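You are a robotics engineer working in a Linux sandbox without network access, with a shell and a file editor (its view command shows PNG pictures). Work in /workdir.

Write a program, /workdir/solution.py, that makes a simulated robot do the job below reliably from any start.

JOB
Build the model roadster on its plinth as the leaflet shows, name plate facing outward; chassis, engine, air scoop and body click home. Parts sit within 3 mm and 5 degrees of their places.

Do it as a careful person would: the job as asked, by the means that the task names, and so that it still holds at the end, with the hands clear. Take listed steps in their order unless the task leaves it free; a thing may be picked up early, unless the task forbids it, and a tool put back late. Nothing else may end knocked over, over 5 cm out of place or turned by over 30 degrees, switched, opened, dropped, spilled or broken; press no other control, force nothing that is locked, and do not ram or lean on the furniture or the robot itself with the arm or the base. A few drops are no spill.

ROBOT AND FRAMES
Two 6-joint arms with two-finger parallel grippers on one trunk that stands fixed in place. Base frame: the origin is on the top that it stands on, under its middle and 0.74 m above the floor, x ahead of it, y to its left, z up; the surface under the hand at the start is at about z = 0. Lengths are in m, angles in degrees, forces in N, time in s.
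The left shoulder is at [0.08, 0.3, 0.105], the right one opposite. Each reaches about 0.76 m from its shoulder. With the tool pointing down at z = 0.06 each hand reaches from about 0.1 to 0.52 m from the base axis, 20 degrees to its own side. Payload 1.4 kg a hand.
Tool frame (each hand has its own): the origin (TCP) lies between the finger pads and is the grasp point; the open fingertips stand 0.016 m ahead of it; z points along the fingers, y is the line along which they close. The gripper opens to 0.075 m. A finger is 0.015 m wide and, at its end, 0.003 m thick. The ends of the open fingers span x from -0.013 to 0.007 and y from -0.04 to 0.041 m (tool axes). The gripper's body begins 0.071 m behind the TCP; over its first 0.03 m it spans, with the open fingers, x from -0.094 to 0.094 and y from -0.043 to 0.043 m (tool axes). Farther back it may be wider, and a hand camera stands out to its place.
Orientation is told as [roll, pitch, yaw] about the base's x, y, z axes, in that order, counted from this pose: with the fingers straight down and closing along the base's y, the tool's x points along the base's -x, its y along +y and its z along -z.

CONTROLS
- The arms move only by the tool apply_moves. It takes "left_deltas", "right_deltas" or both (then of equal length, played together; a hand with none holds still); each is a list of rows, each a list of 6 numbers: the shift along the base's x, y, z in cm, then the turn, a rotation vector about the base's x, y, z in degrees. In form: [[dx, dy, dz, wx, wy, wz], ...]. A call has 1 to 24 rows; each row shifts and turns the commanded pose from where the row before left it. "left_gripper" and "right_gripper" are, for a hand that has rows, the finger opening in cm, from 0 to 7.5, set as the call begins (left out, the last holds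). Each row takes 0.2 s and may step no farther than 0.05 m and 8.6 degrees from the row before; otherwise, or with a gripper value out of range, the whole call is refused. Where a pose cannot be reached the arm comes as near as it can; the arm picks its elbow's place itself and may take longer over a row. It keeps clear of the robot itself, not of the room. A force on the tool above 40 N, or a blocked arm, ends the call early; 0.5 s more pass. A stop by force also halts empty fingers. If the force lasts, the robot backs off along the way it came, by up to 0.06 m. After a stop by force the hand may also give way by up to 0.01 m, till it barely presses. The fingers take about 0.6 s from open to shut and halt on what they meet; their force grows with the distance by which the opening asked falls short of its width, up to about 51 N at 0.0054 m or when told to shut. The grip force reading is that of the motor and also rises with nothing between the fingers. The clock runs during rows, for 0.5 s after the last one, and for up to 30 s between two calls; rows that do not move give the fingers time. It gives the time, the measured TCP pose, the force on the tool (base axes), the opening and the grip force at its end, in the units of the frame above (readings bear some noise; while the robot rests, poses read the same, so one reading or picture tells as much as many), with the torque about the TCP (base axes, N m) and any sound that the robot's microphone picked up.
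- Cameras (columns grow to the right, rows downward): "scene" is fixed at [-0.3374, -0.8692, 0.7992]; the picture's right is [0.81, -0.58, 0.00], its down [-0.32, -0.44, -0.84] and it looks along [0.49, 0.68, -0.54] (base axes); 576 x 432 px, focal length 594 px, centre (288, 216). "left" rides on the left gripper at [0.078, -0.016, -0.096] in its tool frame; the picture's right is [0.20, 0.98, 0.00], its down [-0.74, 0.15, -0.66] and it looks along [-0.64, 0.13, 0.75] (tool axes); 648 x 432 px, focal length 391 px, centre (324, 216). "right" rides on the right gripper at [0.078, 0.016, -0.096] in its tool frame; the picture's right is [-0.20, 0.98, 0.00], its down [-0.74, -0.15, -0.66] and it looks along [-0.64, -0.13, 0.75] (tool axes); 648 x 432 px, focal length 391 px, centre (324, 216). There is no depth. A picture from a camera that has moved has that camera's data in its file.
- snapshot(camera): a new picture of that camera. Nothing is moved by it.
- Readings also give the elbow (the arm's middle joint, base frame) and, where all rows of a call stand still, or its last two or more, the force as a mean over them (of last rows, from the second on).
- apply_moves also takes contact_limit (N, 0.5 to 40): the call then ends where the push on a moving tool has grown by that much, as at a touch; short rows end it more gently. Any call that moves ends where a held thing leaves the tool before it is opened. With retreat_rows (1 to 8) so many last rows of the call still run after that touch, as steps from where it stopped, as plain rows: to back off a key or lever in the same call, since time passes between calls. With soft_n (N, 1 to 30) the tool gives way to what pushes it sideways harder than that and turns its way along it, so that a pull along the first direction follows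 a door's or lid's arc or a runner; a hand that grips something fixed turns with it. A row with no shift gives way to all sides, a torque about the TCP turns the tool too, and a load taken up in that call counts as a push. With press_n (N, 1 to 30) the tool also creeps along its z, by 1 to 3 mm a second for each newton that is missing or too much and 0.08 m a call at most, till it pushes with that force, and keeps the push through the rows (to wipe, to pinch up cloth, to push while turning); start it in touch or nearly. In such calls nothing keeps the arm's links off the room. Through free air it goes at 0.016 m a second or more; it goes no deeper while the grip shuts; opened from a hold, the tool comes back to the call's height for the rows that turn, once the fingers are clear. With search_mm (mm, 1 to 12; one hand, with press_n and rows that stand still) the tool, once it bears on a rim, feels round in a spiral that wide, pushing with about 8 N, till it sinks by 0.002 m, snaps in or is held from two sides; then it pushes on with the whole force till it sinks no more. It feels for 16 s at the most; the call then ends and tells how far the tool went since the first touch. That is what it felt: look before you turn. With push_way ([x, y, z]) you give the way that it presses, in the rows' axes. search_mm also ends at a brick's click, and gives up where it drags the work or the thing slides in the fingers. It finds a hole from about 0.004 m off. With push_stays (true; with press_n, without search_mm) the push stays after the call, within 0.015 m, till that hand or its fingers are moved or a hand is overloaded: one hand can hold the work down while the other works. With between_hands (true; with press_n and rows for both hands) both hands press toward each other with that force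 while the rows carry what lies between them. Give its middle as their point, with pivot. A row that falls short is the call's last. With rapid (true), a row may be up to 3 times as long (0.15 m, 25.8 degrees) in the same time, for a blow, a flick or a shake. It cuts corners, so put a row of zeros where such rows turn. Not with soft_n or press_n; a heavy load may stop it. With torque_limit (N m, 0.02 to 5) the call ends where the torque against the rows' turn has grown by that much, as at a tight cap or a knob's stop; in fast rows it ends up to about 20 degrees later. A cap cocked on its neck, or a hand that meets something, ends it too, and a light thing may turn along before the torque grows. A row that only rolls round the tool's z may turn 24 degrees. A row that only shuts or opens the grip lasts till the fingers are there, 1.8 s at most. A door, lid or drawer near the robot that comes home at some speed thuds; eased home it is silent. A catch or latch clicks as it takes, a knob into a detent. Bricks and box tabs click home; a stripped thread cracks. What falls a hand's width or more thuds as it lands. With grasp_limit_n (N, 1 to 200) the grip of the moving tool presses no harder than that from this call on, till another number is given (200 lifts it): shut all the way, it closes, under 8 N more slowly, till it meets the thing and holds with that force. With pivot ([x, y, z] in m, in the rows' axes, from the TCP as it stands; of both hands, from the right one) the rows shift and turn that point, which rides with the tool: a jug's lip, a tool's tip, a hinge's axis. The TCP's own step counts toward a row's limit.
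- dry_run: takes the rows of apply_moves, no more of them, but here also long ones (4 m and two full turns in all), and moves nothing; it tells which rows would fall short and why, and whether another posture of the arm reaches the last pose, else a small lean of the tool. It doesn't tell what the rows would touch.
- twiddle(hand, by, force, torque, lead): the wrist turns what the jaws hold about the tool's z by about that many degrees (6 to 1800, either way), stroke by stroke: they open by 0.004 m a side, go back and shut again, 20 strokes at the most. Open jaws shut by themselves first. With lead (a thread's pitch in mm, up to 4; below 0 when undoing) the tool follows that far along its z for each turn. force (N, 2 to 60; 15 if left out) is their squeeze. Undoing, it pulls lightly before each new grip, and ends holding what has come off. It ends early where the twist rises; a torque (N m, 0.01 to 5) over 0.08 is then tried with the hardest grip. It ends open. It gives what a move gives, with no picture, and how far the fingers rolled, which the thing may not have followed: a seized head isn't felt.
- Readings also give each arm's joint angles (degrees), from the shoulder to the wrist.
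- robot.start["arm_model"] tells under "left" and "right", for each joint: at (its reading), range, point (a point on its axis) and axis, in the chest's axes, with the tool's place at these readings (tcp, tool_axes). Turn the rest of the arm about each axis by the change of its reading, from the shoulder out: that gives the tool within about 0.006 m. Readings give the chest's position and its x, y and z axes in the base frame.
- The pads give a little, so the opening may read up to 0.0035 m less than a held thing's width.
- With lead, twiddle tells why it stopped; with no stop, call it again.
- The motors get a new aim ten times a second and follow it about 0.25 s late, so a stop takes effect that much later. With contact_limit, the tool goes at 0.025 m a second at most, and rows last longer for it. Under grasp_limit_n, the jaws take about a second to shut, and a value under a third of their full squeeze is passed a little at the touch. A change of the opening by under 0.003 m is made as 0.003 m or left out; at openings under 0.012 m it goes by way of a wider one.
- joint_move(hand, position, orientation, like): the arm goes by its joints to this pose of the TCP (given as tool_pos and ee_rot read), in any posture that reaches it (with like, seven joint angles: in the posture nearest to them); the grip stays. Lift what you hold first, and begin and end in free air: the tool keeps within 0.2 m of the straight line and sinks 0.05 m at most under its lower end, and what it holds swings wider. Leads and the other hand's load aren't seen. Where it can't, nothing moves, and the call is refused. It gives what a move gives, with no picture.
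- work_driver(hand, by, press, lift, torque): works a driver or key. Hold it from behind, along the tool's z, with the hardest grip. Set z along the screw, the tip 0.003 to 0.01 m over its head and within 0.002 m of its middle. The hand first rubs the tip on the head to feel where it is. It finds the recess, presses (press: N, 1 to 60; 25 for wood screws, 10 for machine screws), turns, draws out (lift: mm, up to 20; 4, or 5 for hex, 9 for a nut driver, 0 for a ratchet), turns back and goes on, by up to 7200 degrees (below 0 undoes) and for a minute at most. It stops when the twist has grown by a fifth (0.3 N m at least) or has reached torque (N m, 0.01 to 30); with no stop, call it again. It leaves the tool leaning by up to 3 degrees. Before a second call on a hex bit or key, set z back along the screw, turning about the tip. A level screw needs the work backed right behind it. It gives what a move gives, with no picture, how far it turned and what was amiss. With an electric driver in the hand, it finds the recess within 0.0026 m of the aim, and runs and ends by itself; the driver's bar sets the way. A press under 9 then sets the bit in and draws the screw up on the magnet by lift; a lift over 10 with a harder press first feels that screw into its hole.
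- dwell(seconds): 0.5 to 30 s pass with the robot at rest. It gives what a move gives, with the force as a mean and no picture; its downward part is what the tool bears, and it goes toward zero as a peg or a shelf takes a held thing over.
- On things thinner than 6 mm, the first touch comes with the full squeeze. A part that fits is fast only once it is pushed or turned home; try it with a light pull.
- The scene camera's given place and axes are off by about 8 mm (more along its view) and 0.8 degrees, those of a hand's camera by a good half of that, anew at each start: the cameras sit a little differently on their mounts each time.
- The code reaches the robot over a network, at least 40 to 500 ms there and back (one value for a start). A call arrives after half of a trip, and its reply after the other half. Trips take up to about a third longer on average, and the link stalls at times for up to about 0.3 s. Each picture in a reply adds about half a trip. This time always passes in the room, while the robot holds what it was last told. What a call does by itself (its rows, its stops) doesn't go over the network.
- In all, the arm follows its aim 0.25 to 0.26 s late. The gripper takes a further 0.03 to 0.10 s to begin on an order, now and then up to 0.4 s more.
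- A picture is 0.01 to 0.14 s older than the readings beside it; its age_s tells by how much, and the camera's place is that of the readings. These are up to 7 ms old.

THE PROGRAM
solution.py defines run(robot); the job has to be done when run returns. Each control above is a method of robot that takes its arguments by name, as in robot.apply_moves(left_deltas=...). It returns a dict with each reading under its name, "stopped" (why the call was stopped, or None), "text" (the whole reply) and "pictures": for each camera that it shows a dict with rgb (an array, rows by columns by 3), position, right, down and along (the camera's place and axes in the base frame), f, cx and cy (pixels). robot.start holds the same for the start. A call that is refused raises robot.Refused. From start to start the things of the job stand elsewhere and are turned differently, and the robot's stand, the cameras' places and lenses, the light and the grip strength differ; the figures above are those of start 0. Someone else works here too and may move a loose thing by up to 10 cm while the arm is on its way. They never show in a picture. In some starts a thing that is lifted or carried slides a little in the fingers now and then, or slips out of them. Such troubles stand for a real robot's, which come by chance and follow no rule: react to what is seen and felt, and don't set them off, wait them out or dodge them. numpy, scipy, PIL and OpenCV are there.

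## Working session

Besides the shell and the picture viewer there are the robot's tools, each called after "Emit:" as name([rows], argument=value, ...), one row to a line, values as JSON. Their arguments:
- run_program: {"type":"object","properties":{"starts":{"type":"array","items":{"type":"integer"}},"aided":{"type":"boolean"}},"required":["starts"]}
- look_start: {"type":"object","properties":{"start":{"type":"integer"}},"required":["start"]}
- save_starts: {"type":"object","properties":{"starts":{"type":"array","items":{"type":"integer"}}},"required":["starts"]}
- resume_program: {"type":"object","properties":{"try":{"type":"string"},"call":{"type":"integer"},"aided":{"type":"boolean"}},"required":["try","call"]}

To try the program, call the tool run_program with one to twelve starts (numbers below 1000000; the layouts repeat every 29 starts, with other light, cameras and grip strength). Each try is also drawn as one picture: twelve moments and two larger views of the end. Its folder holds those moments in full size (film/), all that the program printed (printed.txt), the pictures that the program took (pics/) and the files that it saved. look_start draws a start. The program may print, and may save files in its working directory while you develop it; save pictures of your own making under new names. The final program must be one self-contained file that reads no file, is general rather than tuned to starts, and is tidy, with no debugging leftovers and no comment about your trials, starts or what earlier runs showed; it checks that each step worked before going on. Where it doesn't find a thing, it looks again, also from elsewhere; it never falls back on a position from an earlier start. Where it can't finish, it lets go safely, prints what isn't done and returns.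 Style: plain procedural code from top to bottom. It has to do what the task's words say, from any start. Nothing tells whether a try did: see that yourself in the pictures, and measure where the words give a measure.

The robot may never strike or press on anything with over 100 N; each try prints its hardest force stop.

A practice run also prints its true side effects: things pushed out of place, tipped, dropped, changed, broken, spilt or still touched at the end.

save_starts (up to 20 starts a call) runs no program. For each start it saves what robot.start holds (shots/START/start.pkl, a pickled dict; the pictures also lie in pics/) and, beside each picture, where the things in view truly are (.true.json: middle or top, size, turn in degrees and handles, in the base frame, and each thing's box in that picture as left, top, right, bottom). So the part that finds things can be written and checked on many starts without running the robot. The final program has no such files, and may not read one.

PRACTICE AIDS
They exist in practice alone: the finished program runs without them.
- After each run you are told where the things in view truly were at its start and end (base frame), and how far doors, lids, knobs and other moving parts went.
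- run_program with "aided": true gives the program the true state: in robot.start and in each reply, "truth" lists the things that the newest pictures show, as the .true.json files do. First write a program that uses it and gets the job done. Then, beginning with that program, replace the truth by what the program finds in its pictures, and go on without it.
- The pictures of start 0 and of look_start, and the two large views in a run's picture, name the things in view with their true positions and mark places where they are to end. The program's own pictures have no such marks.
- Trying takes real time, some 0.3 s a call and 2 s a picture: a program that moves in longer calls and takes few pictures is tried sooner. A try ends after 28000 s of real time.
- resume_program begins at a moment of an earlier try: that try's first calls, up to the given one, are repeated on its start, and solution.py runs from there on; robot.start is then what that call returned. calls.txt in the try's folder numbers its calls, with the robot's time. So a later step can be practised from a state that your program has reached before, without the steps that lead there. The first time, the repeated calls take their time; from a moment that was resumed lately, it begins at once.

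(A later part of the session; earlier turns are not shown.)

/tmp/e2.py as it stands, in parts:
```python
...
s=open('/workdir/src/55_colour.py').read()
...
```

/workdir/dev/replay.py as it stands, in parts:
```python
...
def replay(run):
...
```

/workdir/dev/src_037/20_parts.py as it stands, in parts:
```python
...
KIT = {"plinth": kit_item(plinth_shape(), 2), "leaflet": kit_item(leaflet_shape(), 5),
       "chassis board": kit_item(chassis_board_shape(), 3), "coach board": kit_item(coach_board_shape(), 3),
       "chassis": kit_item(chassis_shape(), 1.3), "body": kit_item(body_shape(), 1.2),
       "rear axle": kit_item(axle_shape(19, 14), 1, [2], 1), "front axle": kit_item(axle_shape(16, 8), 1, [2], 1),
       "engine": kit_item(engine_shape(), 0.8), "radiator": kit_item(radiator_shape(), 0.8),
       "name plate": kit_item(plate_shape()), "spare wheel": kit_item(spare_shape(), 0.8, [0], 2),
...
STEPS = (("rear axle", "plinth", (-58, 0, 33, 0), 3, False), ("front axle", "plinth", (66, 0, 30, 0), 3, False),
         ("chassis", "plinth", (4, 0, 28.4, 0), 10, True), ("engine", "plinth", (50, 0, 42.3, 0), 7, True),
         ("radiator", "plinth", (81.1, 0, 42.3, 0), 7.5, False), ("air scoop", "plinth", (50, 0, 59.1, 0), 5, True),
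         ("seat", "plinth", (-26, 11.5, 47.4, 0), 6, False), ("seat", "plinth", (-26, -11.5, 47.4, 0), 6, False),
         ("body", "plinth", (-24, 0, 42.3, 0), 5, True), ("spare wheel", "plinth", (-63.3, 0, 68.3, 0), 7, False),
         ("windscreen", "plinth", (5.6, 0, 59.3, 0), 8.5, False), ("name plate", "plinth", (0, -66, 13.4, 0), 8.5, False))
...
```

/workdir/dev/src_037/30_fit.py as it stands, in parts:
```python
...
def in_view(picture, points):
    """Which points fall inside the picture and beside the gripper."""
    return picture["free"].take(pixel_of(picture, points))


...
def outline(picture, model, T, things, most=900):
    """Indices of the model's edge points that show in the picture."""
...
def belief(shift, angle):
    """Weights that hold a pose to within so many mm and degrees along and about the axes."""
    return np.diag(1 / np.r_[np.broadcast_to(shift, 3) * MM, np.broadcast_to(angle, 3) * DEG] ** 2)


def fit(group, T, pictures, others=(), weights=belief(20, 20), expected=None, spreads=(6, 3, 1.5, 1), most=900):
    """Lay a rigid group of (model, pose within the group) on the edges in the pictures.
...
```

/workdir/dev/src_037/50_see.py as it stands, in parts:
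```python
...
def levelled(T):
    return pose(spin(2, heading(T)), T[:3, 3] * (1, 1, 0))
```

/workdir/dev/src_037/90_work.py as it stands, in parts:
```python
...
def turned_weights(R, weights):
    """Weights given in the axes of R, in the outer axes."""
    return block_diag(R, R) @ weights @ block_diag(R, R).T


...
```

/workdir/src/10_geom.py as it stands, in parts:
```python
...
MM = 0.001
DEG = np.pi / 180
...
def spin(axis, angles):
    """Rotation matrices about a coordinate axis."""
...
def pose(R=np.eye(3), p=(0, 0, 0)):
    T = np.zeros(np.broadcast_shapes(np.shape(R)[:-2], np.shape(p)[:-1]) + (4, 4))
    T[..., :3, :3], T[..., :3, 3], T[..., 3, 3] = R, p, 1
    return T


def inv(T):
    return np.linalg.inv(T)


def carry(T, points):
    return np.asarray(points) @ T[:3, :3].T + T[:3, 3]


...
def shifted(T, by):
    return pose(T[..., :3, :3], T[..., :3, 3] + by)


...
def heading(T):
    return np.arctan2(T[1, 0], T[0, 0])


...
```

View /tmp/a.png

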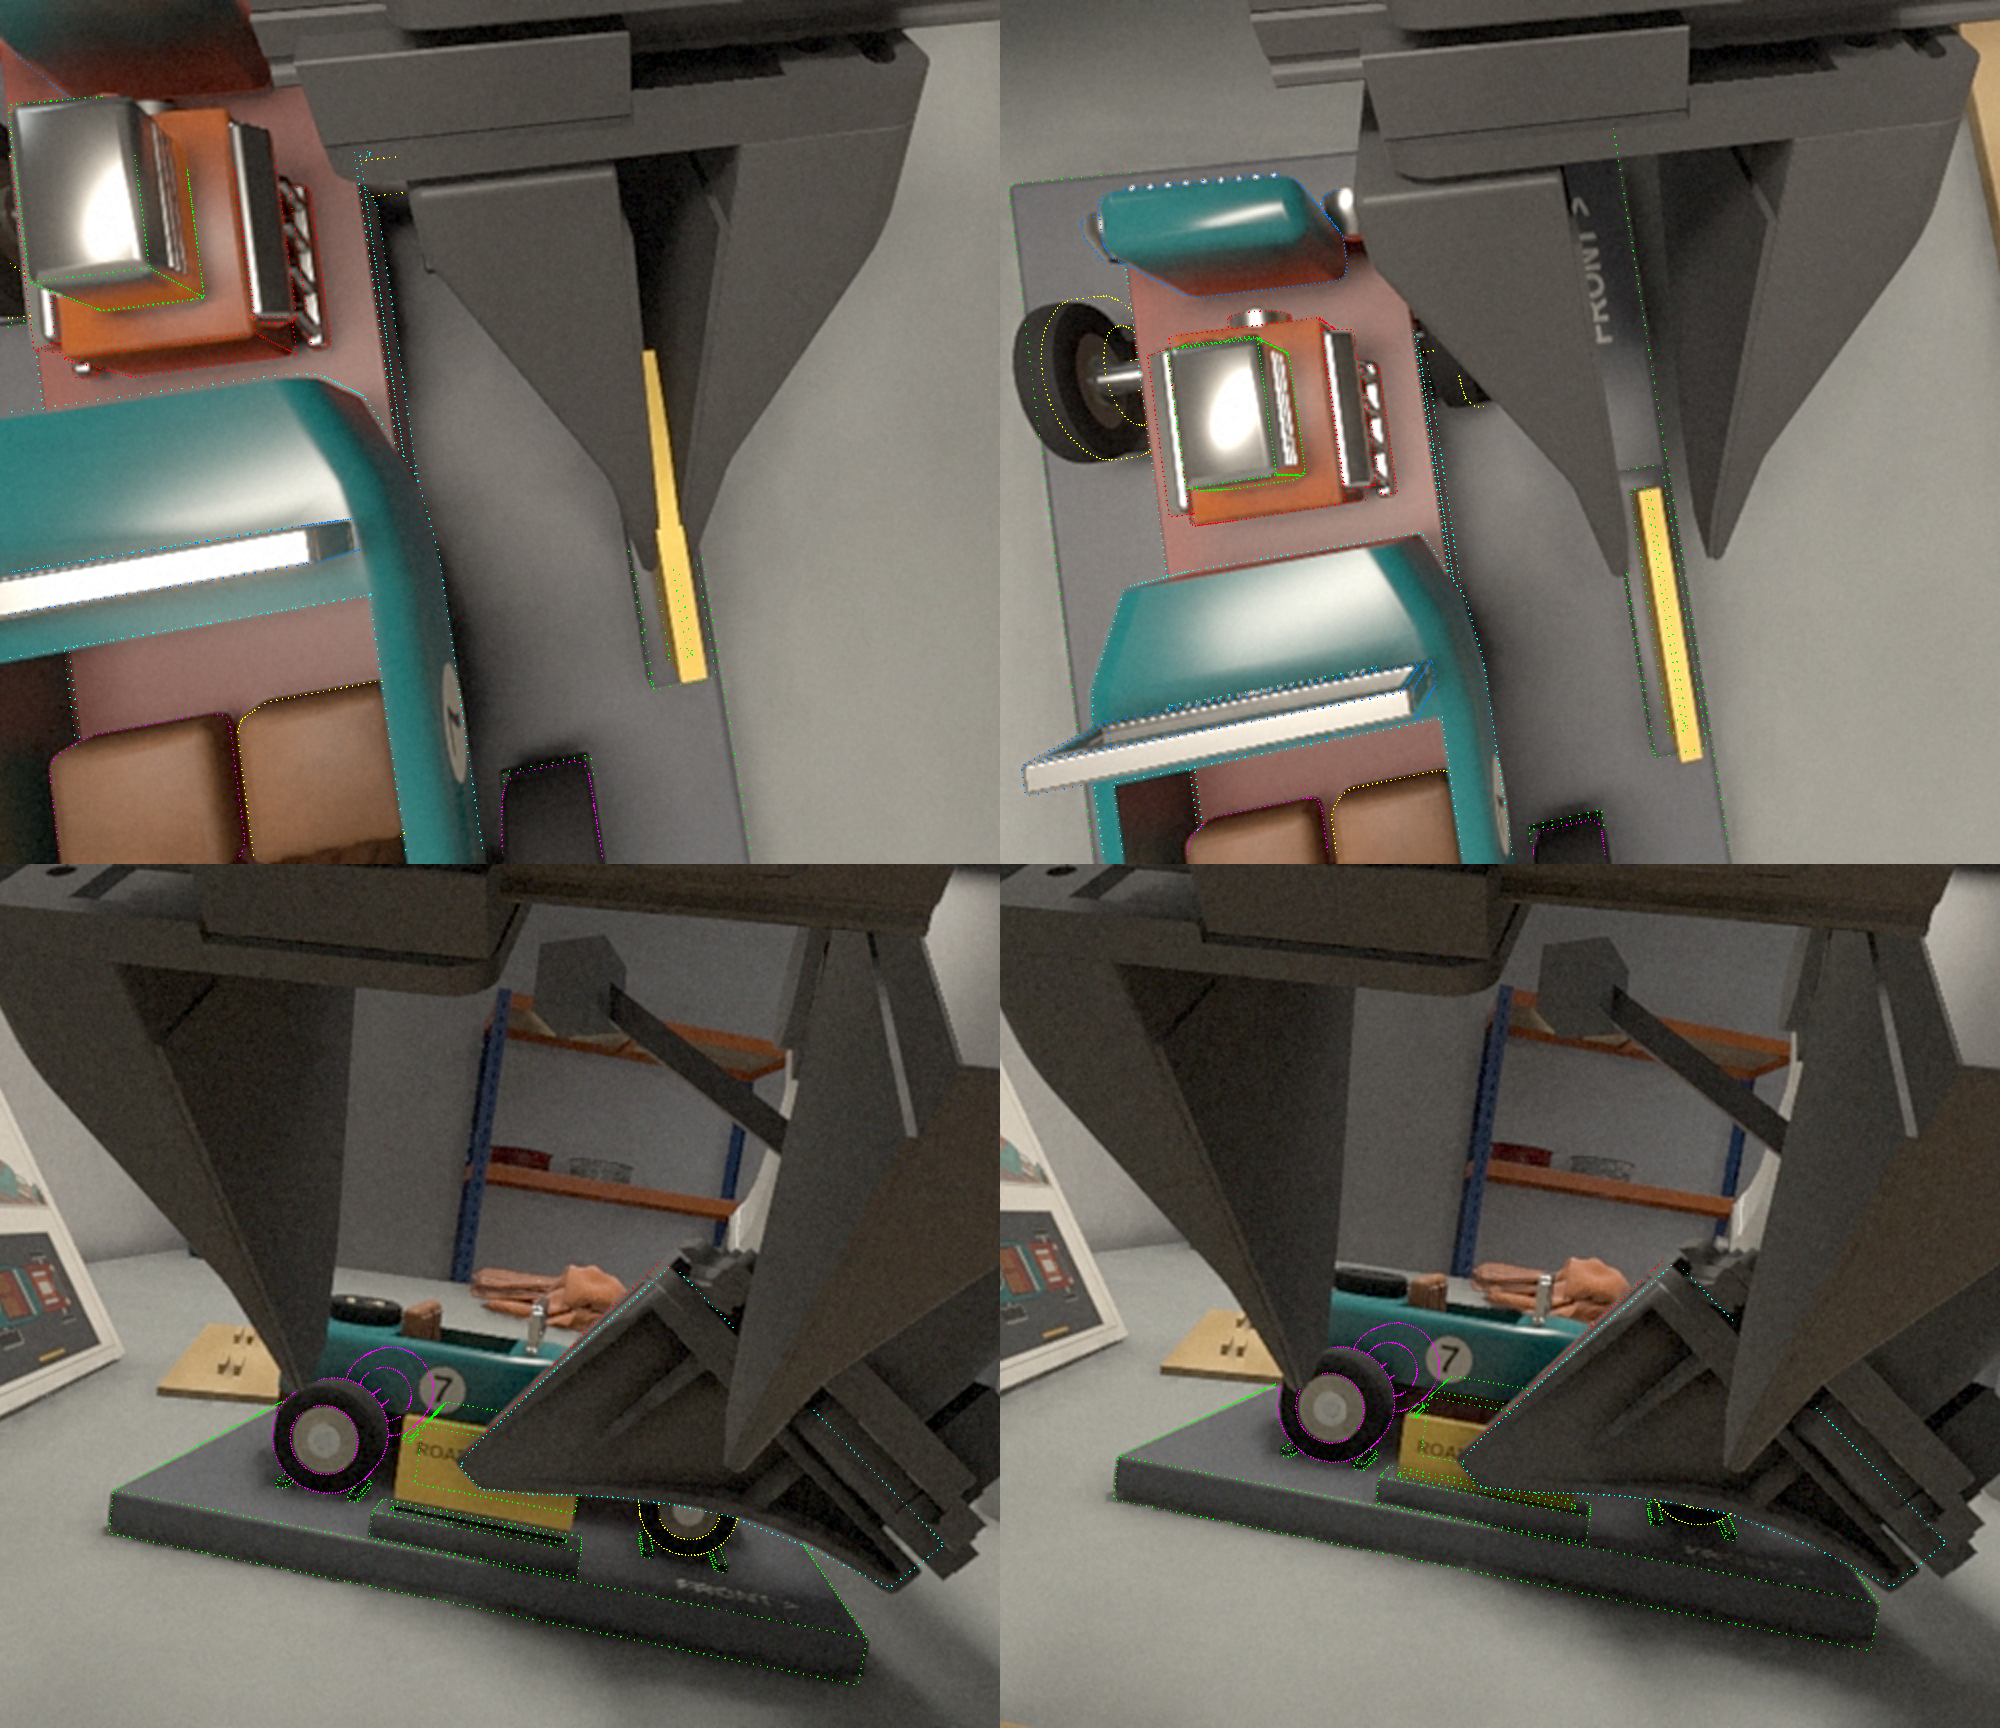

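View /tmp/b.png

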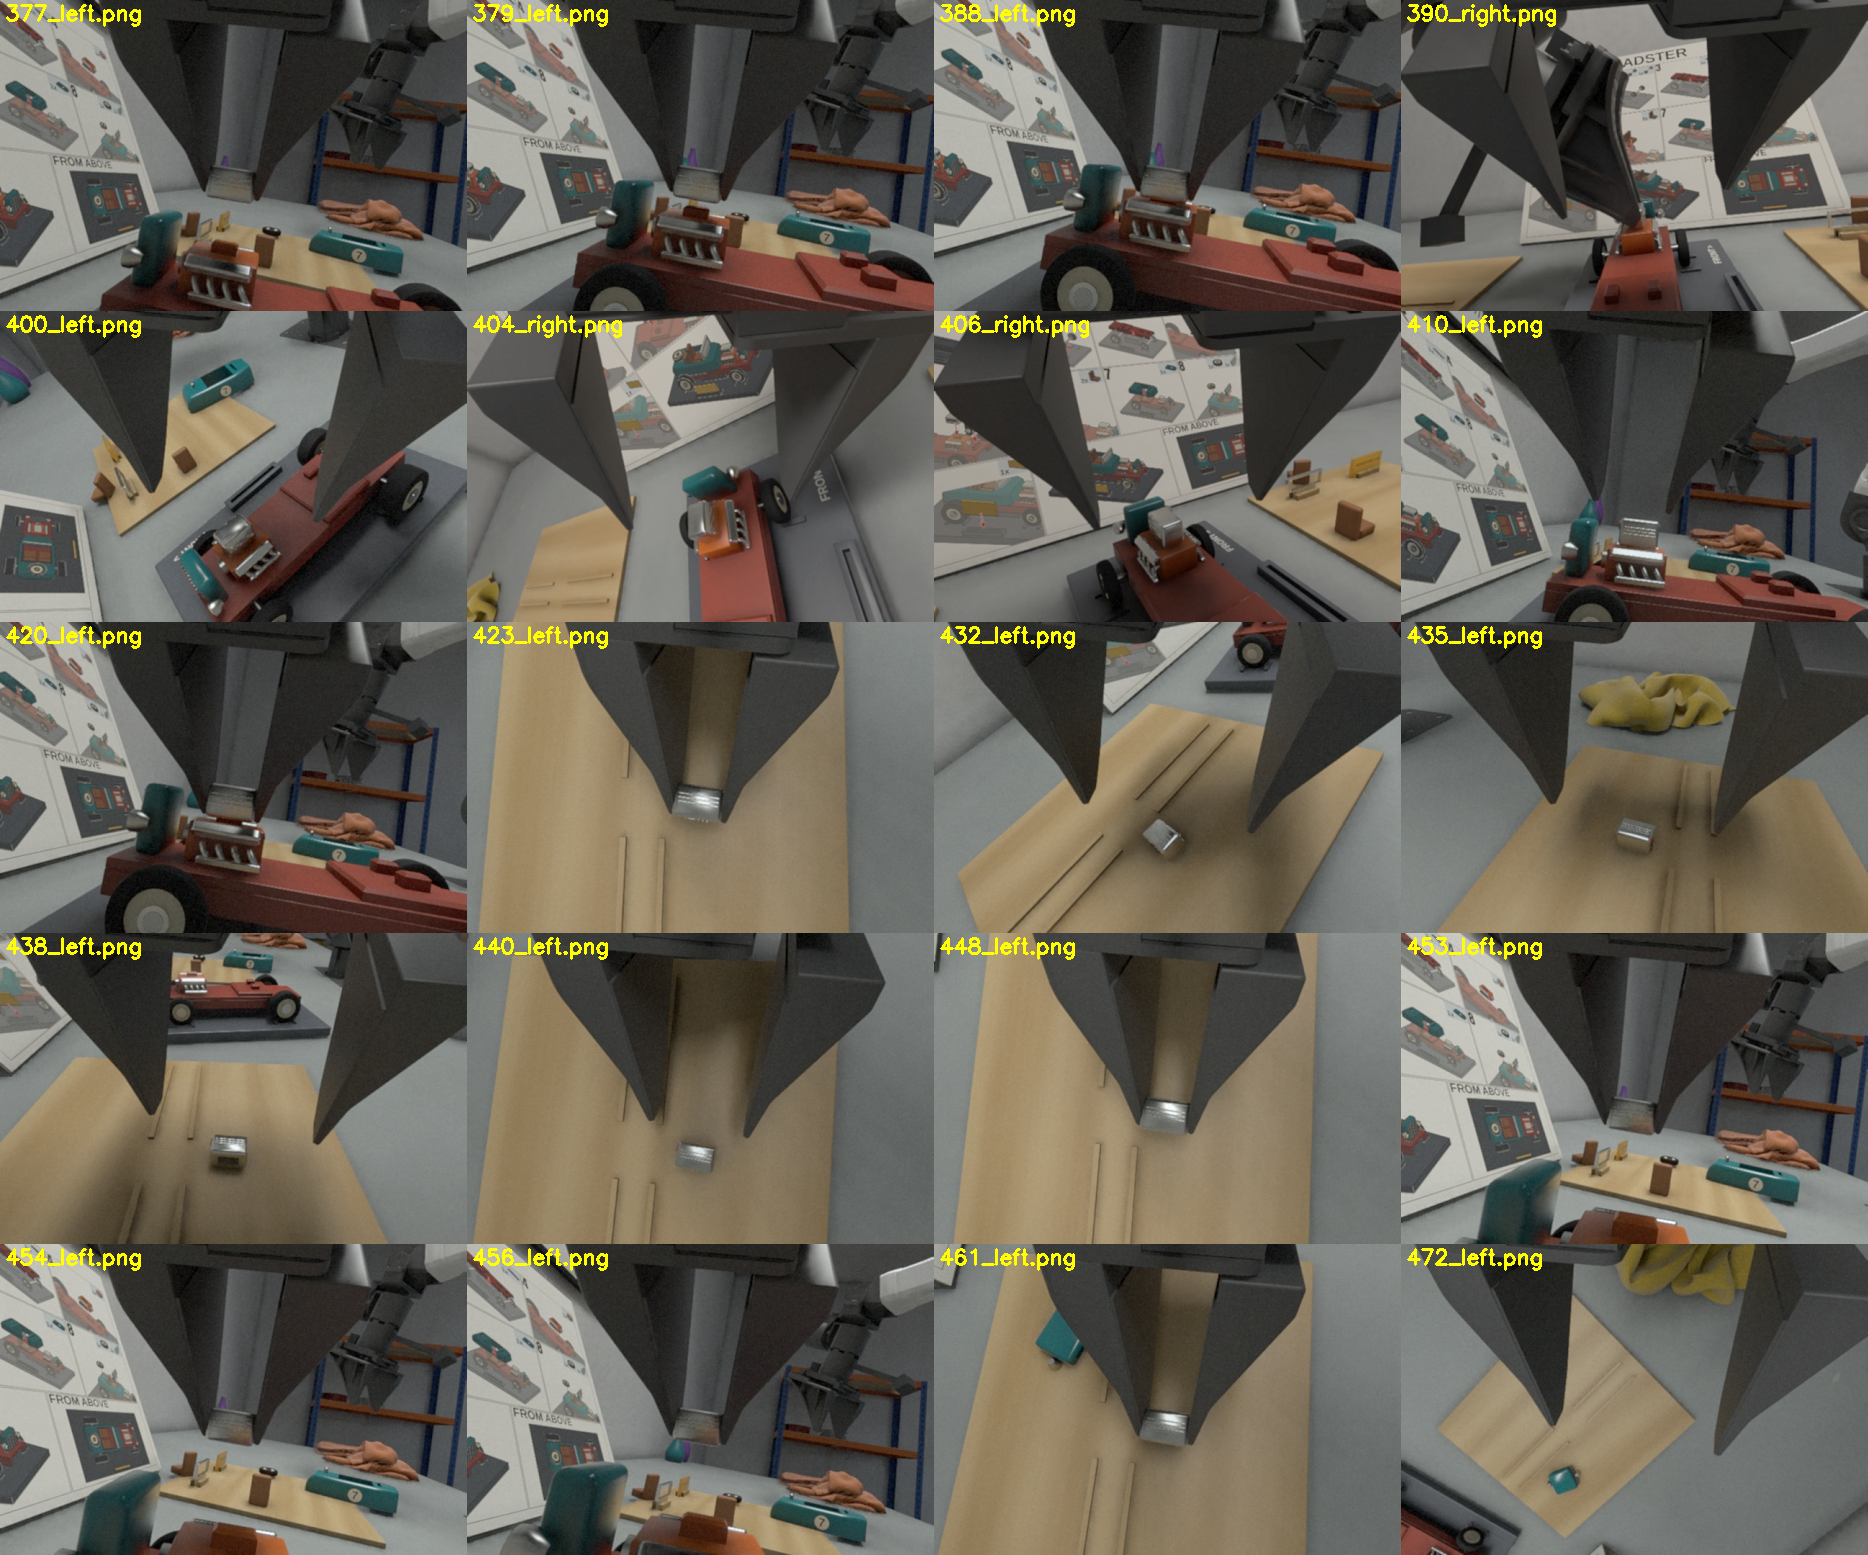

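```bash
cd /workdir/dev; cat > track.py <<'E'
exec(open("/workdir/dev/replay.py").read())
run=sys.argv[1]
w,fs,get=replay(run);P=w['plinth']['pose'];print(P[:3,3]/MM,heading(P)/DEG)
if len(sys.argv)>2:
    n0,x,y,a=map(float,sys.argv[2:6]);fs=[f for f in fs if int(os.path.basename(f).split('_')[0])>n0];P=pose(spin(2,a*DEG),(x*MM,y*MM,0))
L=[pose(p=np.array(s[2][:3])*MM) for s in STEPS];lost=True
for f in fs:
    p=get(f,None)
    if in_view(p,carry(P,KIT['plinth']['spot'][:200])).mean()<.2: continue
    best=None
    for k in (3,5,9):
        group=[(KIT['plinth'],np.eye(4))]+[(KIT[s[0]],l) for s,l in list(zip(STEPS,L))[2:k]]
        G=[(x,y) for x in (-8,-4,0,4,8) for y in (-8,-4,0,4,8)] if lost else ((0,0),(3,0),(-3,0),(0,3),(0,-3))
        fits=[fit(group,shifted(P,(x*MM,y*MM,0)),[p],(),belief((8 if lost else 3,8 if lost else 3,1),(.5,.5,1.5)),P,(4,2,1),150) for x,y in G]
        T,fo,_=max(fits,key=lambda o:o[1])
        if best is None or fo>best[1]: best=(T,fo,group)
    T,fo,group=best
    if fo<.45: print(p['name'],'--',round(fo,2));continue
    if fo>.55: P=levelled(T);lost=False
    out=[]
    for k in (0,1):
        m=KIT[STEPS[k][0]];oth=[(a,T@b) for a,b in group]
        fits=[fit([(m,np.eye(4))],T@L[k]@pose(p=(0,y*MM,0)),[p],oth,turned_weights(T[:3,:3],belief((.3,5,.3),.3)),None,(2,1),300) for y in (-6,-3,0,3,6)]
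        A,fa,fm=max(fits,key=lambda o:o[1]);n=len(outline(p,m,A,oth+[(m,A)],300))
        out.append(f"{(inv(T)@A)[1,3]/MM:5.1f} ({fa:.2f},{n:3d})" if fa>.5 and n>20 else ' '*16)
    print(p['name'].ljust(14),len(group),round(fo,2),round(p['opening']/MM),'rear',out[0],'front',out[1],(T[:2,3]/MM).round(),flush=True)
E
python track.py 037_start137 470 329 5.5 9 | grep -v -e '--'
```

```text
[354.947 -42.888   0.016] 4.158359830095264
472_left.png   2 0.7 75 rear                  front   1.0 (0.80,166) [341.   6.]
474_left.png   2 0.6 75 rear  -3.1 (0.80,192) front   1.3 (0.77,135) [339.   4.]
478_left.png   2 0.67 75 rear  -2.1 (0.65,184) front   2.9 (0.67,185) [339.   4.]
480_left.png   2 0.6 75 rear  -1.8 (0.74,185) front   2.6 (0.71,158) [340.   4.]
483_left.png   2 0.57 75 rear  -2.3 (0.70,168) front   2.8 (0.66,144) [340.   4.]
488_left.png   2 0.66 75 rear                  front  -1.3 (0.68,115) [340.   4.]
491_right.png  8 0.7 75 rear  -0.2 (0.80,137) front                  [339.   4.]
493_right.png  2 0.62 75 rear  -0.8 (0.78,213) front   3.6 (0.83, 97) [339.   4.]
497_right.png  2 0.6 75 rear  -1.6 (0.84, 53) front   3.0 (0.66,148) [340.   4.]
499_right.png  4 0.59 75 rear  -2.0 (0.67,177) front   3.4 (0.81, 67) [341.   4.]
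502_right.png  2 0.57 75 rear  -2.2 (0.59,196) front   2.4 (0.68,169) [340.   3.]
511_left.png   2 0.68 75 rear                  front   0.3 (0.79,127) [340.   2.]
535_left.png   2 0.61 21 rear  -4.0 (0.76, 56) front   0.8 (0.64, 72) [340.   5.]
548_left.png   2 0.61 75 rear                  front   2.1 (0.63,142) [339.   3.]
552_right.png  2 0.61 75 rear  -1.5 (0.63,142) front  -3.0 (0.56, 59) [339.   4.]
557_left.png   2 0.6 75 rear  -2.3 (0.77,155) front   2.4 (0.68,115) [338.   3.]
562_right.png  2 0.53 75 rear                  front   2.7 (0.65,153) [339.   4.]
564_right.png  2 0.59 75 rear  -1.7 (0.64,197) front   3.0 (0.66, 98) [339.   4.]
568_left.png   2 0.66 36 rear  -2.4 (0.74,102) front   2.4 (0.61,123) [339.   4.]
579_left.png   2 0.64 21 rear  -2.2 (0.73,115) front   2.4 (0.54,105) [340.   4.]
582_left.png   2 0.62 21 rear  -2.2 (0.78, 98) front   2.3 (0.58, 79) [340.   4.]
585_left.png   2 0.64 21 rear  -2.2 (0.76, 90) front   2.1 (0.53, 88) [339.   3.]
611_right.png  2 0.61 75 rear  -2.1 (0.70,107) front   4.1 (0.67,119) [339.   6.]
625_right.png  2 0.57 6 rear  -1.8 (0.69,113) front   3.0 (0.62,127) [340.   4.]
628_right.png  2 0.53 6 rear  -1.8 (0.69,103) front   2.9 (0.60,125) [339.   5.]
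630_right.png  2 0.51 6 rear  -1.8 (0.74, 88) front   2.9 (0.60,125) [341.   4.]
632_right.png  2 0.51 6 rear  -1.7 (0.78, 84) front   3.0 (0.58,139) [340.   4.]
644_right.png  2 0.5 16 rear  -1.8 (0.66,105) front   2.9 (0.63,151) [341.   3.]
647_left.png   2 0.58 75 rear  -2.3 (0.69,153) front   2.6 (0.52, 92) [339.   3.]
656_right.png  2 0.62 75 rear                  front   5.4 (0.70,123) [340.   5.]
658_right.png  2 0.6 21 rear                  front   3.5 (0.78,136) [340.   6.]
667_right.png  2 0.62 6 rear                  front   3.6 (0.81,110) [340.   7.]
671_right.png  2 0.52 6 rear  -1.8 (0.66,106) front   2.9 (0.61,153) [340.   4.]
674_right.png  2 0.53 6 rear  -1.7 (0.61,102) front   3.0 (0.62,149) [340.   4.]
676_right.png  2 0.55 6 rear  -1.7 (0.63,100) front   2.8 (0.58,136) [341.   3.]
678_right.png  2 0.56 6 rear  -1.7 (0.65,101) front   3.1 (0.58,137) [340.   4.]
691_right.png  2 0.56 16 rear  -1.5 (0.66,100) front   3.0 (0.62,151) [341.   3.]
695_left.png   2 0.55 75 rear  -2.3 (0.72,166) front   3.1 (0.65, 68) [340.   4.]
697_left.png   2 0.61 75 rear                  front   2.3 (0.67,145) [341.   5.]
701_right.png  2 0.56 75 rear  -1.9 (0.67, 93) front   3.7 (0.53,140) [339.   5.]
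706_left.png   2 0.55 75 rear  -2.6 (0.73,220) front   2.6 (0.66,134) [338.   3.]
708_left.png   2 0.57 75 rear  -2.5 (0.64,164) front   1.9 (0.53, 51) [339.   4.]
712_right.png  2 0.49 75 rear  -1.7 (0.71,155) front   2.8 (0.63,108) [340.   4.]
714_right.png  2 0.52 75 rear  -1.4 (0.73,155) front   3.1 (0.61,149) [341.   3.]
716_right.png  2 0.55 75 rear                  front   3.1 (0.63,155) [342.   3.]
719_left.png   2 0.54 75 rear  -2.4 (0.63,178) front   2.6 (0.63,135) [339.   4.]
721_left.png   2 0.55 75 rear                  front   2.7 (0.66,126) [339.   4.]
727_left.png   2 0.58 75 rear  -2.9 (0.79,203) front   1.3 (0.80,136) [340.   5.]
731_left.png   2 0.61 75 rear  -2.2 (0.65,186) front   2.8 (0.68,190) [339.   4.]
733_left.png   2 0.59 75 rear  -1.6 (0.69,194) front   3.1 (0.77,202) [340.   4.]
736_left.png   2 0.57 75 rear  -1.9 (0.72,168) front   2.9 (0.70,144) [339.   4.]
740_left.png   2 0.66 75 rear  -6.6 (0.71, 69) front  -1.2 (0.73,112) [340.   5.]
743_right.png  8 0.62 75 rear  -0.1 (0.76,158) front                  [339.   6.]
745_right.png  2 0.59 75 rear  -1.0 (0.80,200) front   3.3 (0.79,174) [339.   4.]
749_right.png  2 0.55 75 rear  -2.2 (0.65,200) front   3.1 (0.71,168) [339.   4.]
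751_right.png  2 0.57 75 rear  -1.9 (0.71,198) front   2.9 (0.71,171) [341.   4.]
754_right.png  2 0.54 75 rear  -2.8 (0.57,219) front   2.7 (0.68,167) [341.   3.]
771_left.png   2 0.58 75 rear                  front   1.0 (0.75,114) [339.   3.]
790_left.png   2 0.72 28 rear                  front                  [338.   2.]
800_left.png   2 0.66 75 rear                  front   0.3 (0.54, 25) [341.   4.]
840_left.png   2 0.66 75 rear  -4.3 (0.82,161) front                  [342.   3.]
844_left.png   8 0.62 50 rear  -5.2 (0.80, 78) front                  [341.   3.]
853_left.png   8 0.6 28 rear  -3.9 (0.73, 99) front                  [341.   4.]
860_left.png   2 0.58 28 rear                  front   2.9 (0.69,182) [340.   3.]
873_left.png   2 0.59 28 rear                  front   2.9 (0.66,189) [341.   4.]
875_right.png  2 0.63 75 rear                  front   4.1 (0.64,123) [340.   4.]
892_left.png   8 0.59 40 rear                  front   2.9 (0.67,181) [340.   3.]
894_left.png   4 0.61 75 rear  -2.2 (0.64,186) front   2.8 (0.75,165) [340.   4.]
896_left.png   4 0.64 75 rear  -1.9 (0.67,177) front   3.0 (0.71,188) [340.   4.]
898_left.png   4 0.57 75 rear                  front   2.9 (0.69,151) [340.   4.]
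907_right.png  2 0.6 75 rear  -0.3 (0.74,141) front   3.0 (0.68,126) [341.   5.]
941_right.png  4 0.54 75 rear  -1.8 (0.62,161) front   2.9 (0.90, 35) [341.   3.]
945_left.png   8 0.56 75 rear  -2.2 (0.62,107) front   2.6 (0.62, 75) [339.   4.]
948_right.png  4 0.59 75 rear  -1.7 (0.69,165) front   2.9 (0.76,183) [339.   4.]
950_right.png  4 0.58 75 rear  -1.7 (0.71,168) front   2.9 (0.70,190) [340.   3.]
952_right.png  4 0.57 75 rear                  front   3.0 (0.67,189) [340.   2.]
956_left.png   4 0.58 75 rear  -2.7 (0.73,221) front   2.5 (0.63,115) [338.   4.]
963_right.png  2 0.62 75 rear  -1.8 (0.64,114) front                  [339.   3.]
966_right.png  8 0.61 75 rear  -2.8 (0.75, 82) front                  [340.   4.]
969_right.png  2 0.58 75 rear  -2.1 (0.76,127) front   2.7 (0.89, 34) [341.   4.]
979_right.png  2 0.6 57 rear  -2.1 (0.75,178) front                  [340.   3.]
1004_right.png 2 0.61 57 rear  -2.1 (0.74,171) front                  [340.   4.]
1014_left.png  2 0.7 75 rear  -3.4 (0.75, 59) front   0.9 (0.82,126) [340.   5.]
1016_left.png  2 0.62 75 rear  -3.3 (0.82,190) front   1.6 (0.81,181) [340.   5.]
1020_left.png  4 0.61 75 rear  -2.1 (0.67,176) front   2.9 (0.68,200) [339.   4.]
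1022_left.png  4 0.62 75 rear  -1.5 (0.71,186) front   3.2 (0.69,158) [341.   4.]
1025_left.png  2 0.58 75 rear  -2.5 (0.71,200) front   2.4 (0.71,141) [340.   4.]
1029_left.png  4 0.67 75 rear  -4.6 (0.64, 82) front   1.7 (0.69, 98) [341.   5.]
1032_right.png 2 0.64 75 rear  -0.2 (0.81,176) front   4.2 (0.80,103) [339.   4.]
1034_right.png 4 0.62 75 rear  -1.0 (0.76,149) front   3.4 (0.80,174) [339.   4.]
1038_right.png 4 0.57 75 rear  -2.1 (0.65,211) front   3.0 (0.72,181) [339.   4.]
1040_right.png 4 0.6 75 rear  -2.0 (0.64,182) front   3.0 (0.67,172) [340.   4.]
1043_right.png 8 0.57 75 rear  -2.9 (0.64,133) front   2.8 (0.72,122) [340.   4.]
1048_right.png 2 0.6 75 rear   0.2 (0.80, 85) front   3.1 (0.75,103) [341.   6.]
1052_left.png  8 0.57 75 rear  -2.2 (0.64,107) front   2.5 (0.66, 79) [339.   4.]
1054_left.png  4 0.57 75 rear  -2.0 (0.72,160) front   3.2 (0.71, 46) [340.   3.]
1057_right.png 8 0.55 75 rear  -1.8 (0.66,106) front   3.4 (0.64,118) [340.   4.]
1059_right.png 4 0.55 75 rear                  front   2.9 (0.66,150) [340.   5.]
1061_right.png 2 0.57 75 rear  -1.7 (0.68,213) front   2.1 (0.70,160) [341.   4.]
1071_right.png 2 0.53 75 rear  -1.3 (0.68,127) front                  [340.   4.]
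1078_left.png  8 0.62 75 rear  -2.3 (0.63, 29) front                  [343.   5.]
1088_left.png  8 0.62 57 rear                  front                  [343.   5.]
1092_left.png  2 0.45 57 rear                  front                  [344.   4.]
1098_left.png  8 0.5 57 rear  -2.7 (0.61,111) front                  [339.   3.]
1101_left.png  8 0.5 57 rear  -2.5 (0.58,104) front   2.7 (0.53, 83) [341.   4.]
1126_right.png 8 0.63 75 rear                  front   1.9 (0.71,103) [341.   7.]
1145_right.png 8 0.56 28 rear  -2.6 (0.76, 93) front                  [341.   3.]
1148_right.png 8 0.59 28 rear  -2.5 (0.77, 96) front                  [341.   3.]
1161_right.png 8 0.57 36 rear  -2.5 (0.73, 90) front                  [340.   4.]
1165_left.png  8 0.62 75 rear  -1.7 (0.67,129) front   2.5 (0.69,112) [339.   4.]
1173_right.png 4 0.67 75 rear  -1.6 (0.84, 54) front   2.3 (0.74, 98) [341.   5.]
1175_right.png 8 0.6 24 rear  -0.0 (0.77,100) front                  [339.   7.]
1182_right.png 8 0.55 3 rear  -0.6 (0.80, 79) front   3.6 (0.71, 93) [340.   4.]
1186_right.png 8 0.57 3 rear                  front   2.5 (0.74, 72) [341.   3.]
1190_left.png  8 0.59 75 rear  -2.3 (0.52, 36) front   2.6 (0.76, 94) [341.   6.]
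1192_right.png 8 0.55 3 rear                  front   2.9 (0.68,106) [340.   5.]
1194_left.png  8 0.57 75 rear  -2.5 (0.64, 81) front   2.8 (0.74, 85) [341.   5.]
1201_right.png 8 0.53 3 rear                  front   2.9 (0.65,119) [340.   4.]
1204_left.png  8 0.57 75 rear  -2.1 (0.75, 92) front   2.7 (0.86, 32) [339.   4.]
1214_right.png 8 0.57 15 rear                  front   2.8 (0.69,101) [341.   3.]
1217_left.png  8 0.59 75 rear  -2.3 (0.56, 42) front   2.7 (0.61, 66) [339.   4.]
1224_right.png 8 0.61 75 rear  -0.7 (0.76,103) front   4.2 (0.73,102) [340.   6.]
1237_right.png 8 0.52 3 rear                  front   3.3 (0.62,143) [340.   4.]
1239_left.png  8 0.59 75 rear                  front   2.6 (0.67,100) [338.   4.]
1241_right.png 8 0.48 3 rear  -2.7 (0.71, 43) front   3.3 (0.63,121) [340.   4.]
1243_left.png  8 0.59 75 rear  -2.0 (0.74, 24) front   2.5 (0.71,104) [339.   4.]
1249_right.png 8 0.49 3 rear  -2.8 (0.69, 43) front   3.2 (0.58, 97) [341.   5.]
1251_left.png  8 0.61 75 rear  -0.2 (0.57, 67) front   3.4 (0.82, 25) [339.   6.]
1260_right.png 8 0.51 14 rear                  front   3.1 (0.68,142) [340.   5.]
1263_right.png 8 0.55 75 rear  -2.0 (0.70,105) front   2.9 (0.73,123) [341.   4.]
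1265_right.png 8 0.58 75 rear  -2.3 (0.72,109) front   2.9 (0.75,144) [341.   3.]
1267_right.png 8 0.58 75 rear                  front   2.9 (0.64,184) [341.   3.]
1269_right.png 8 0.53 75 rear  -1.8 (0.64, 90) front   3.2 (0.70,175) [340.   3.]
1271_right.png 8 0.57 75 rear  -2.1 (0.74,119) front   2.9 (0.66, 74) [340.   4.]
1273_right.png 8 0.58 75 rear  -2.4 (0.90, 26) front   3.1 (0.69,151) [341.   3.]
1277_left.png  8 0.59 75 rear  -2.4 (0.66,108) front   2.6 (0.79, 24) [338.   3.]
```

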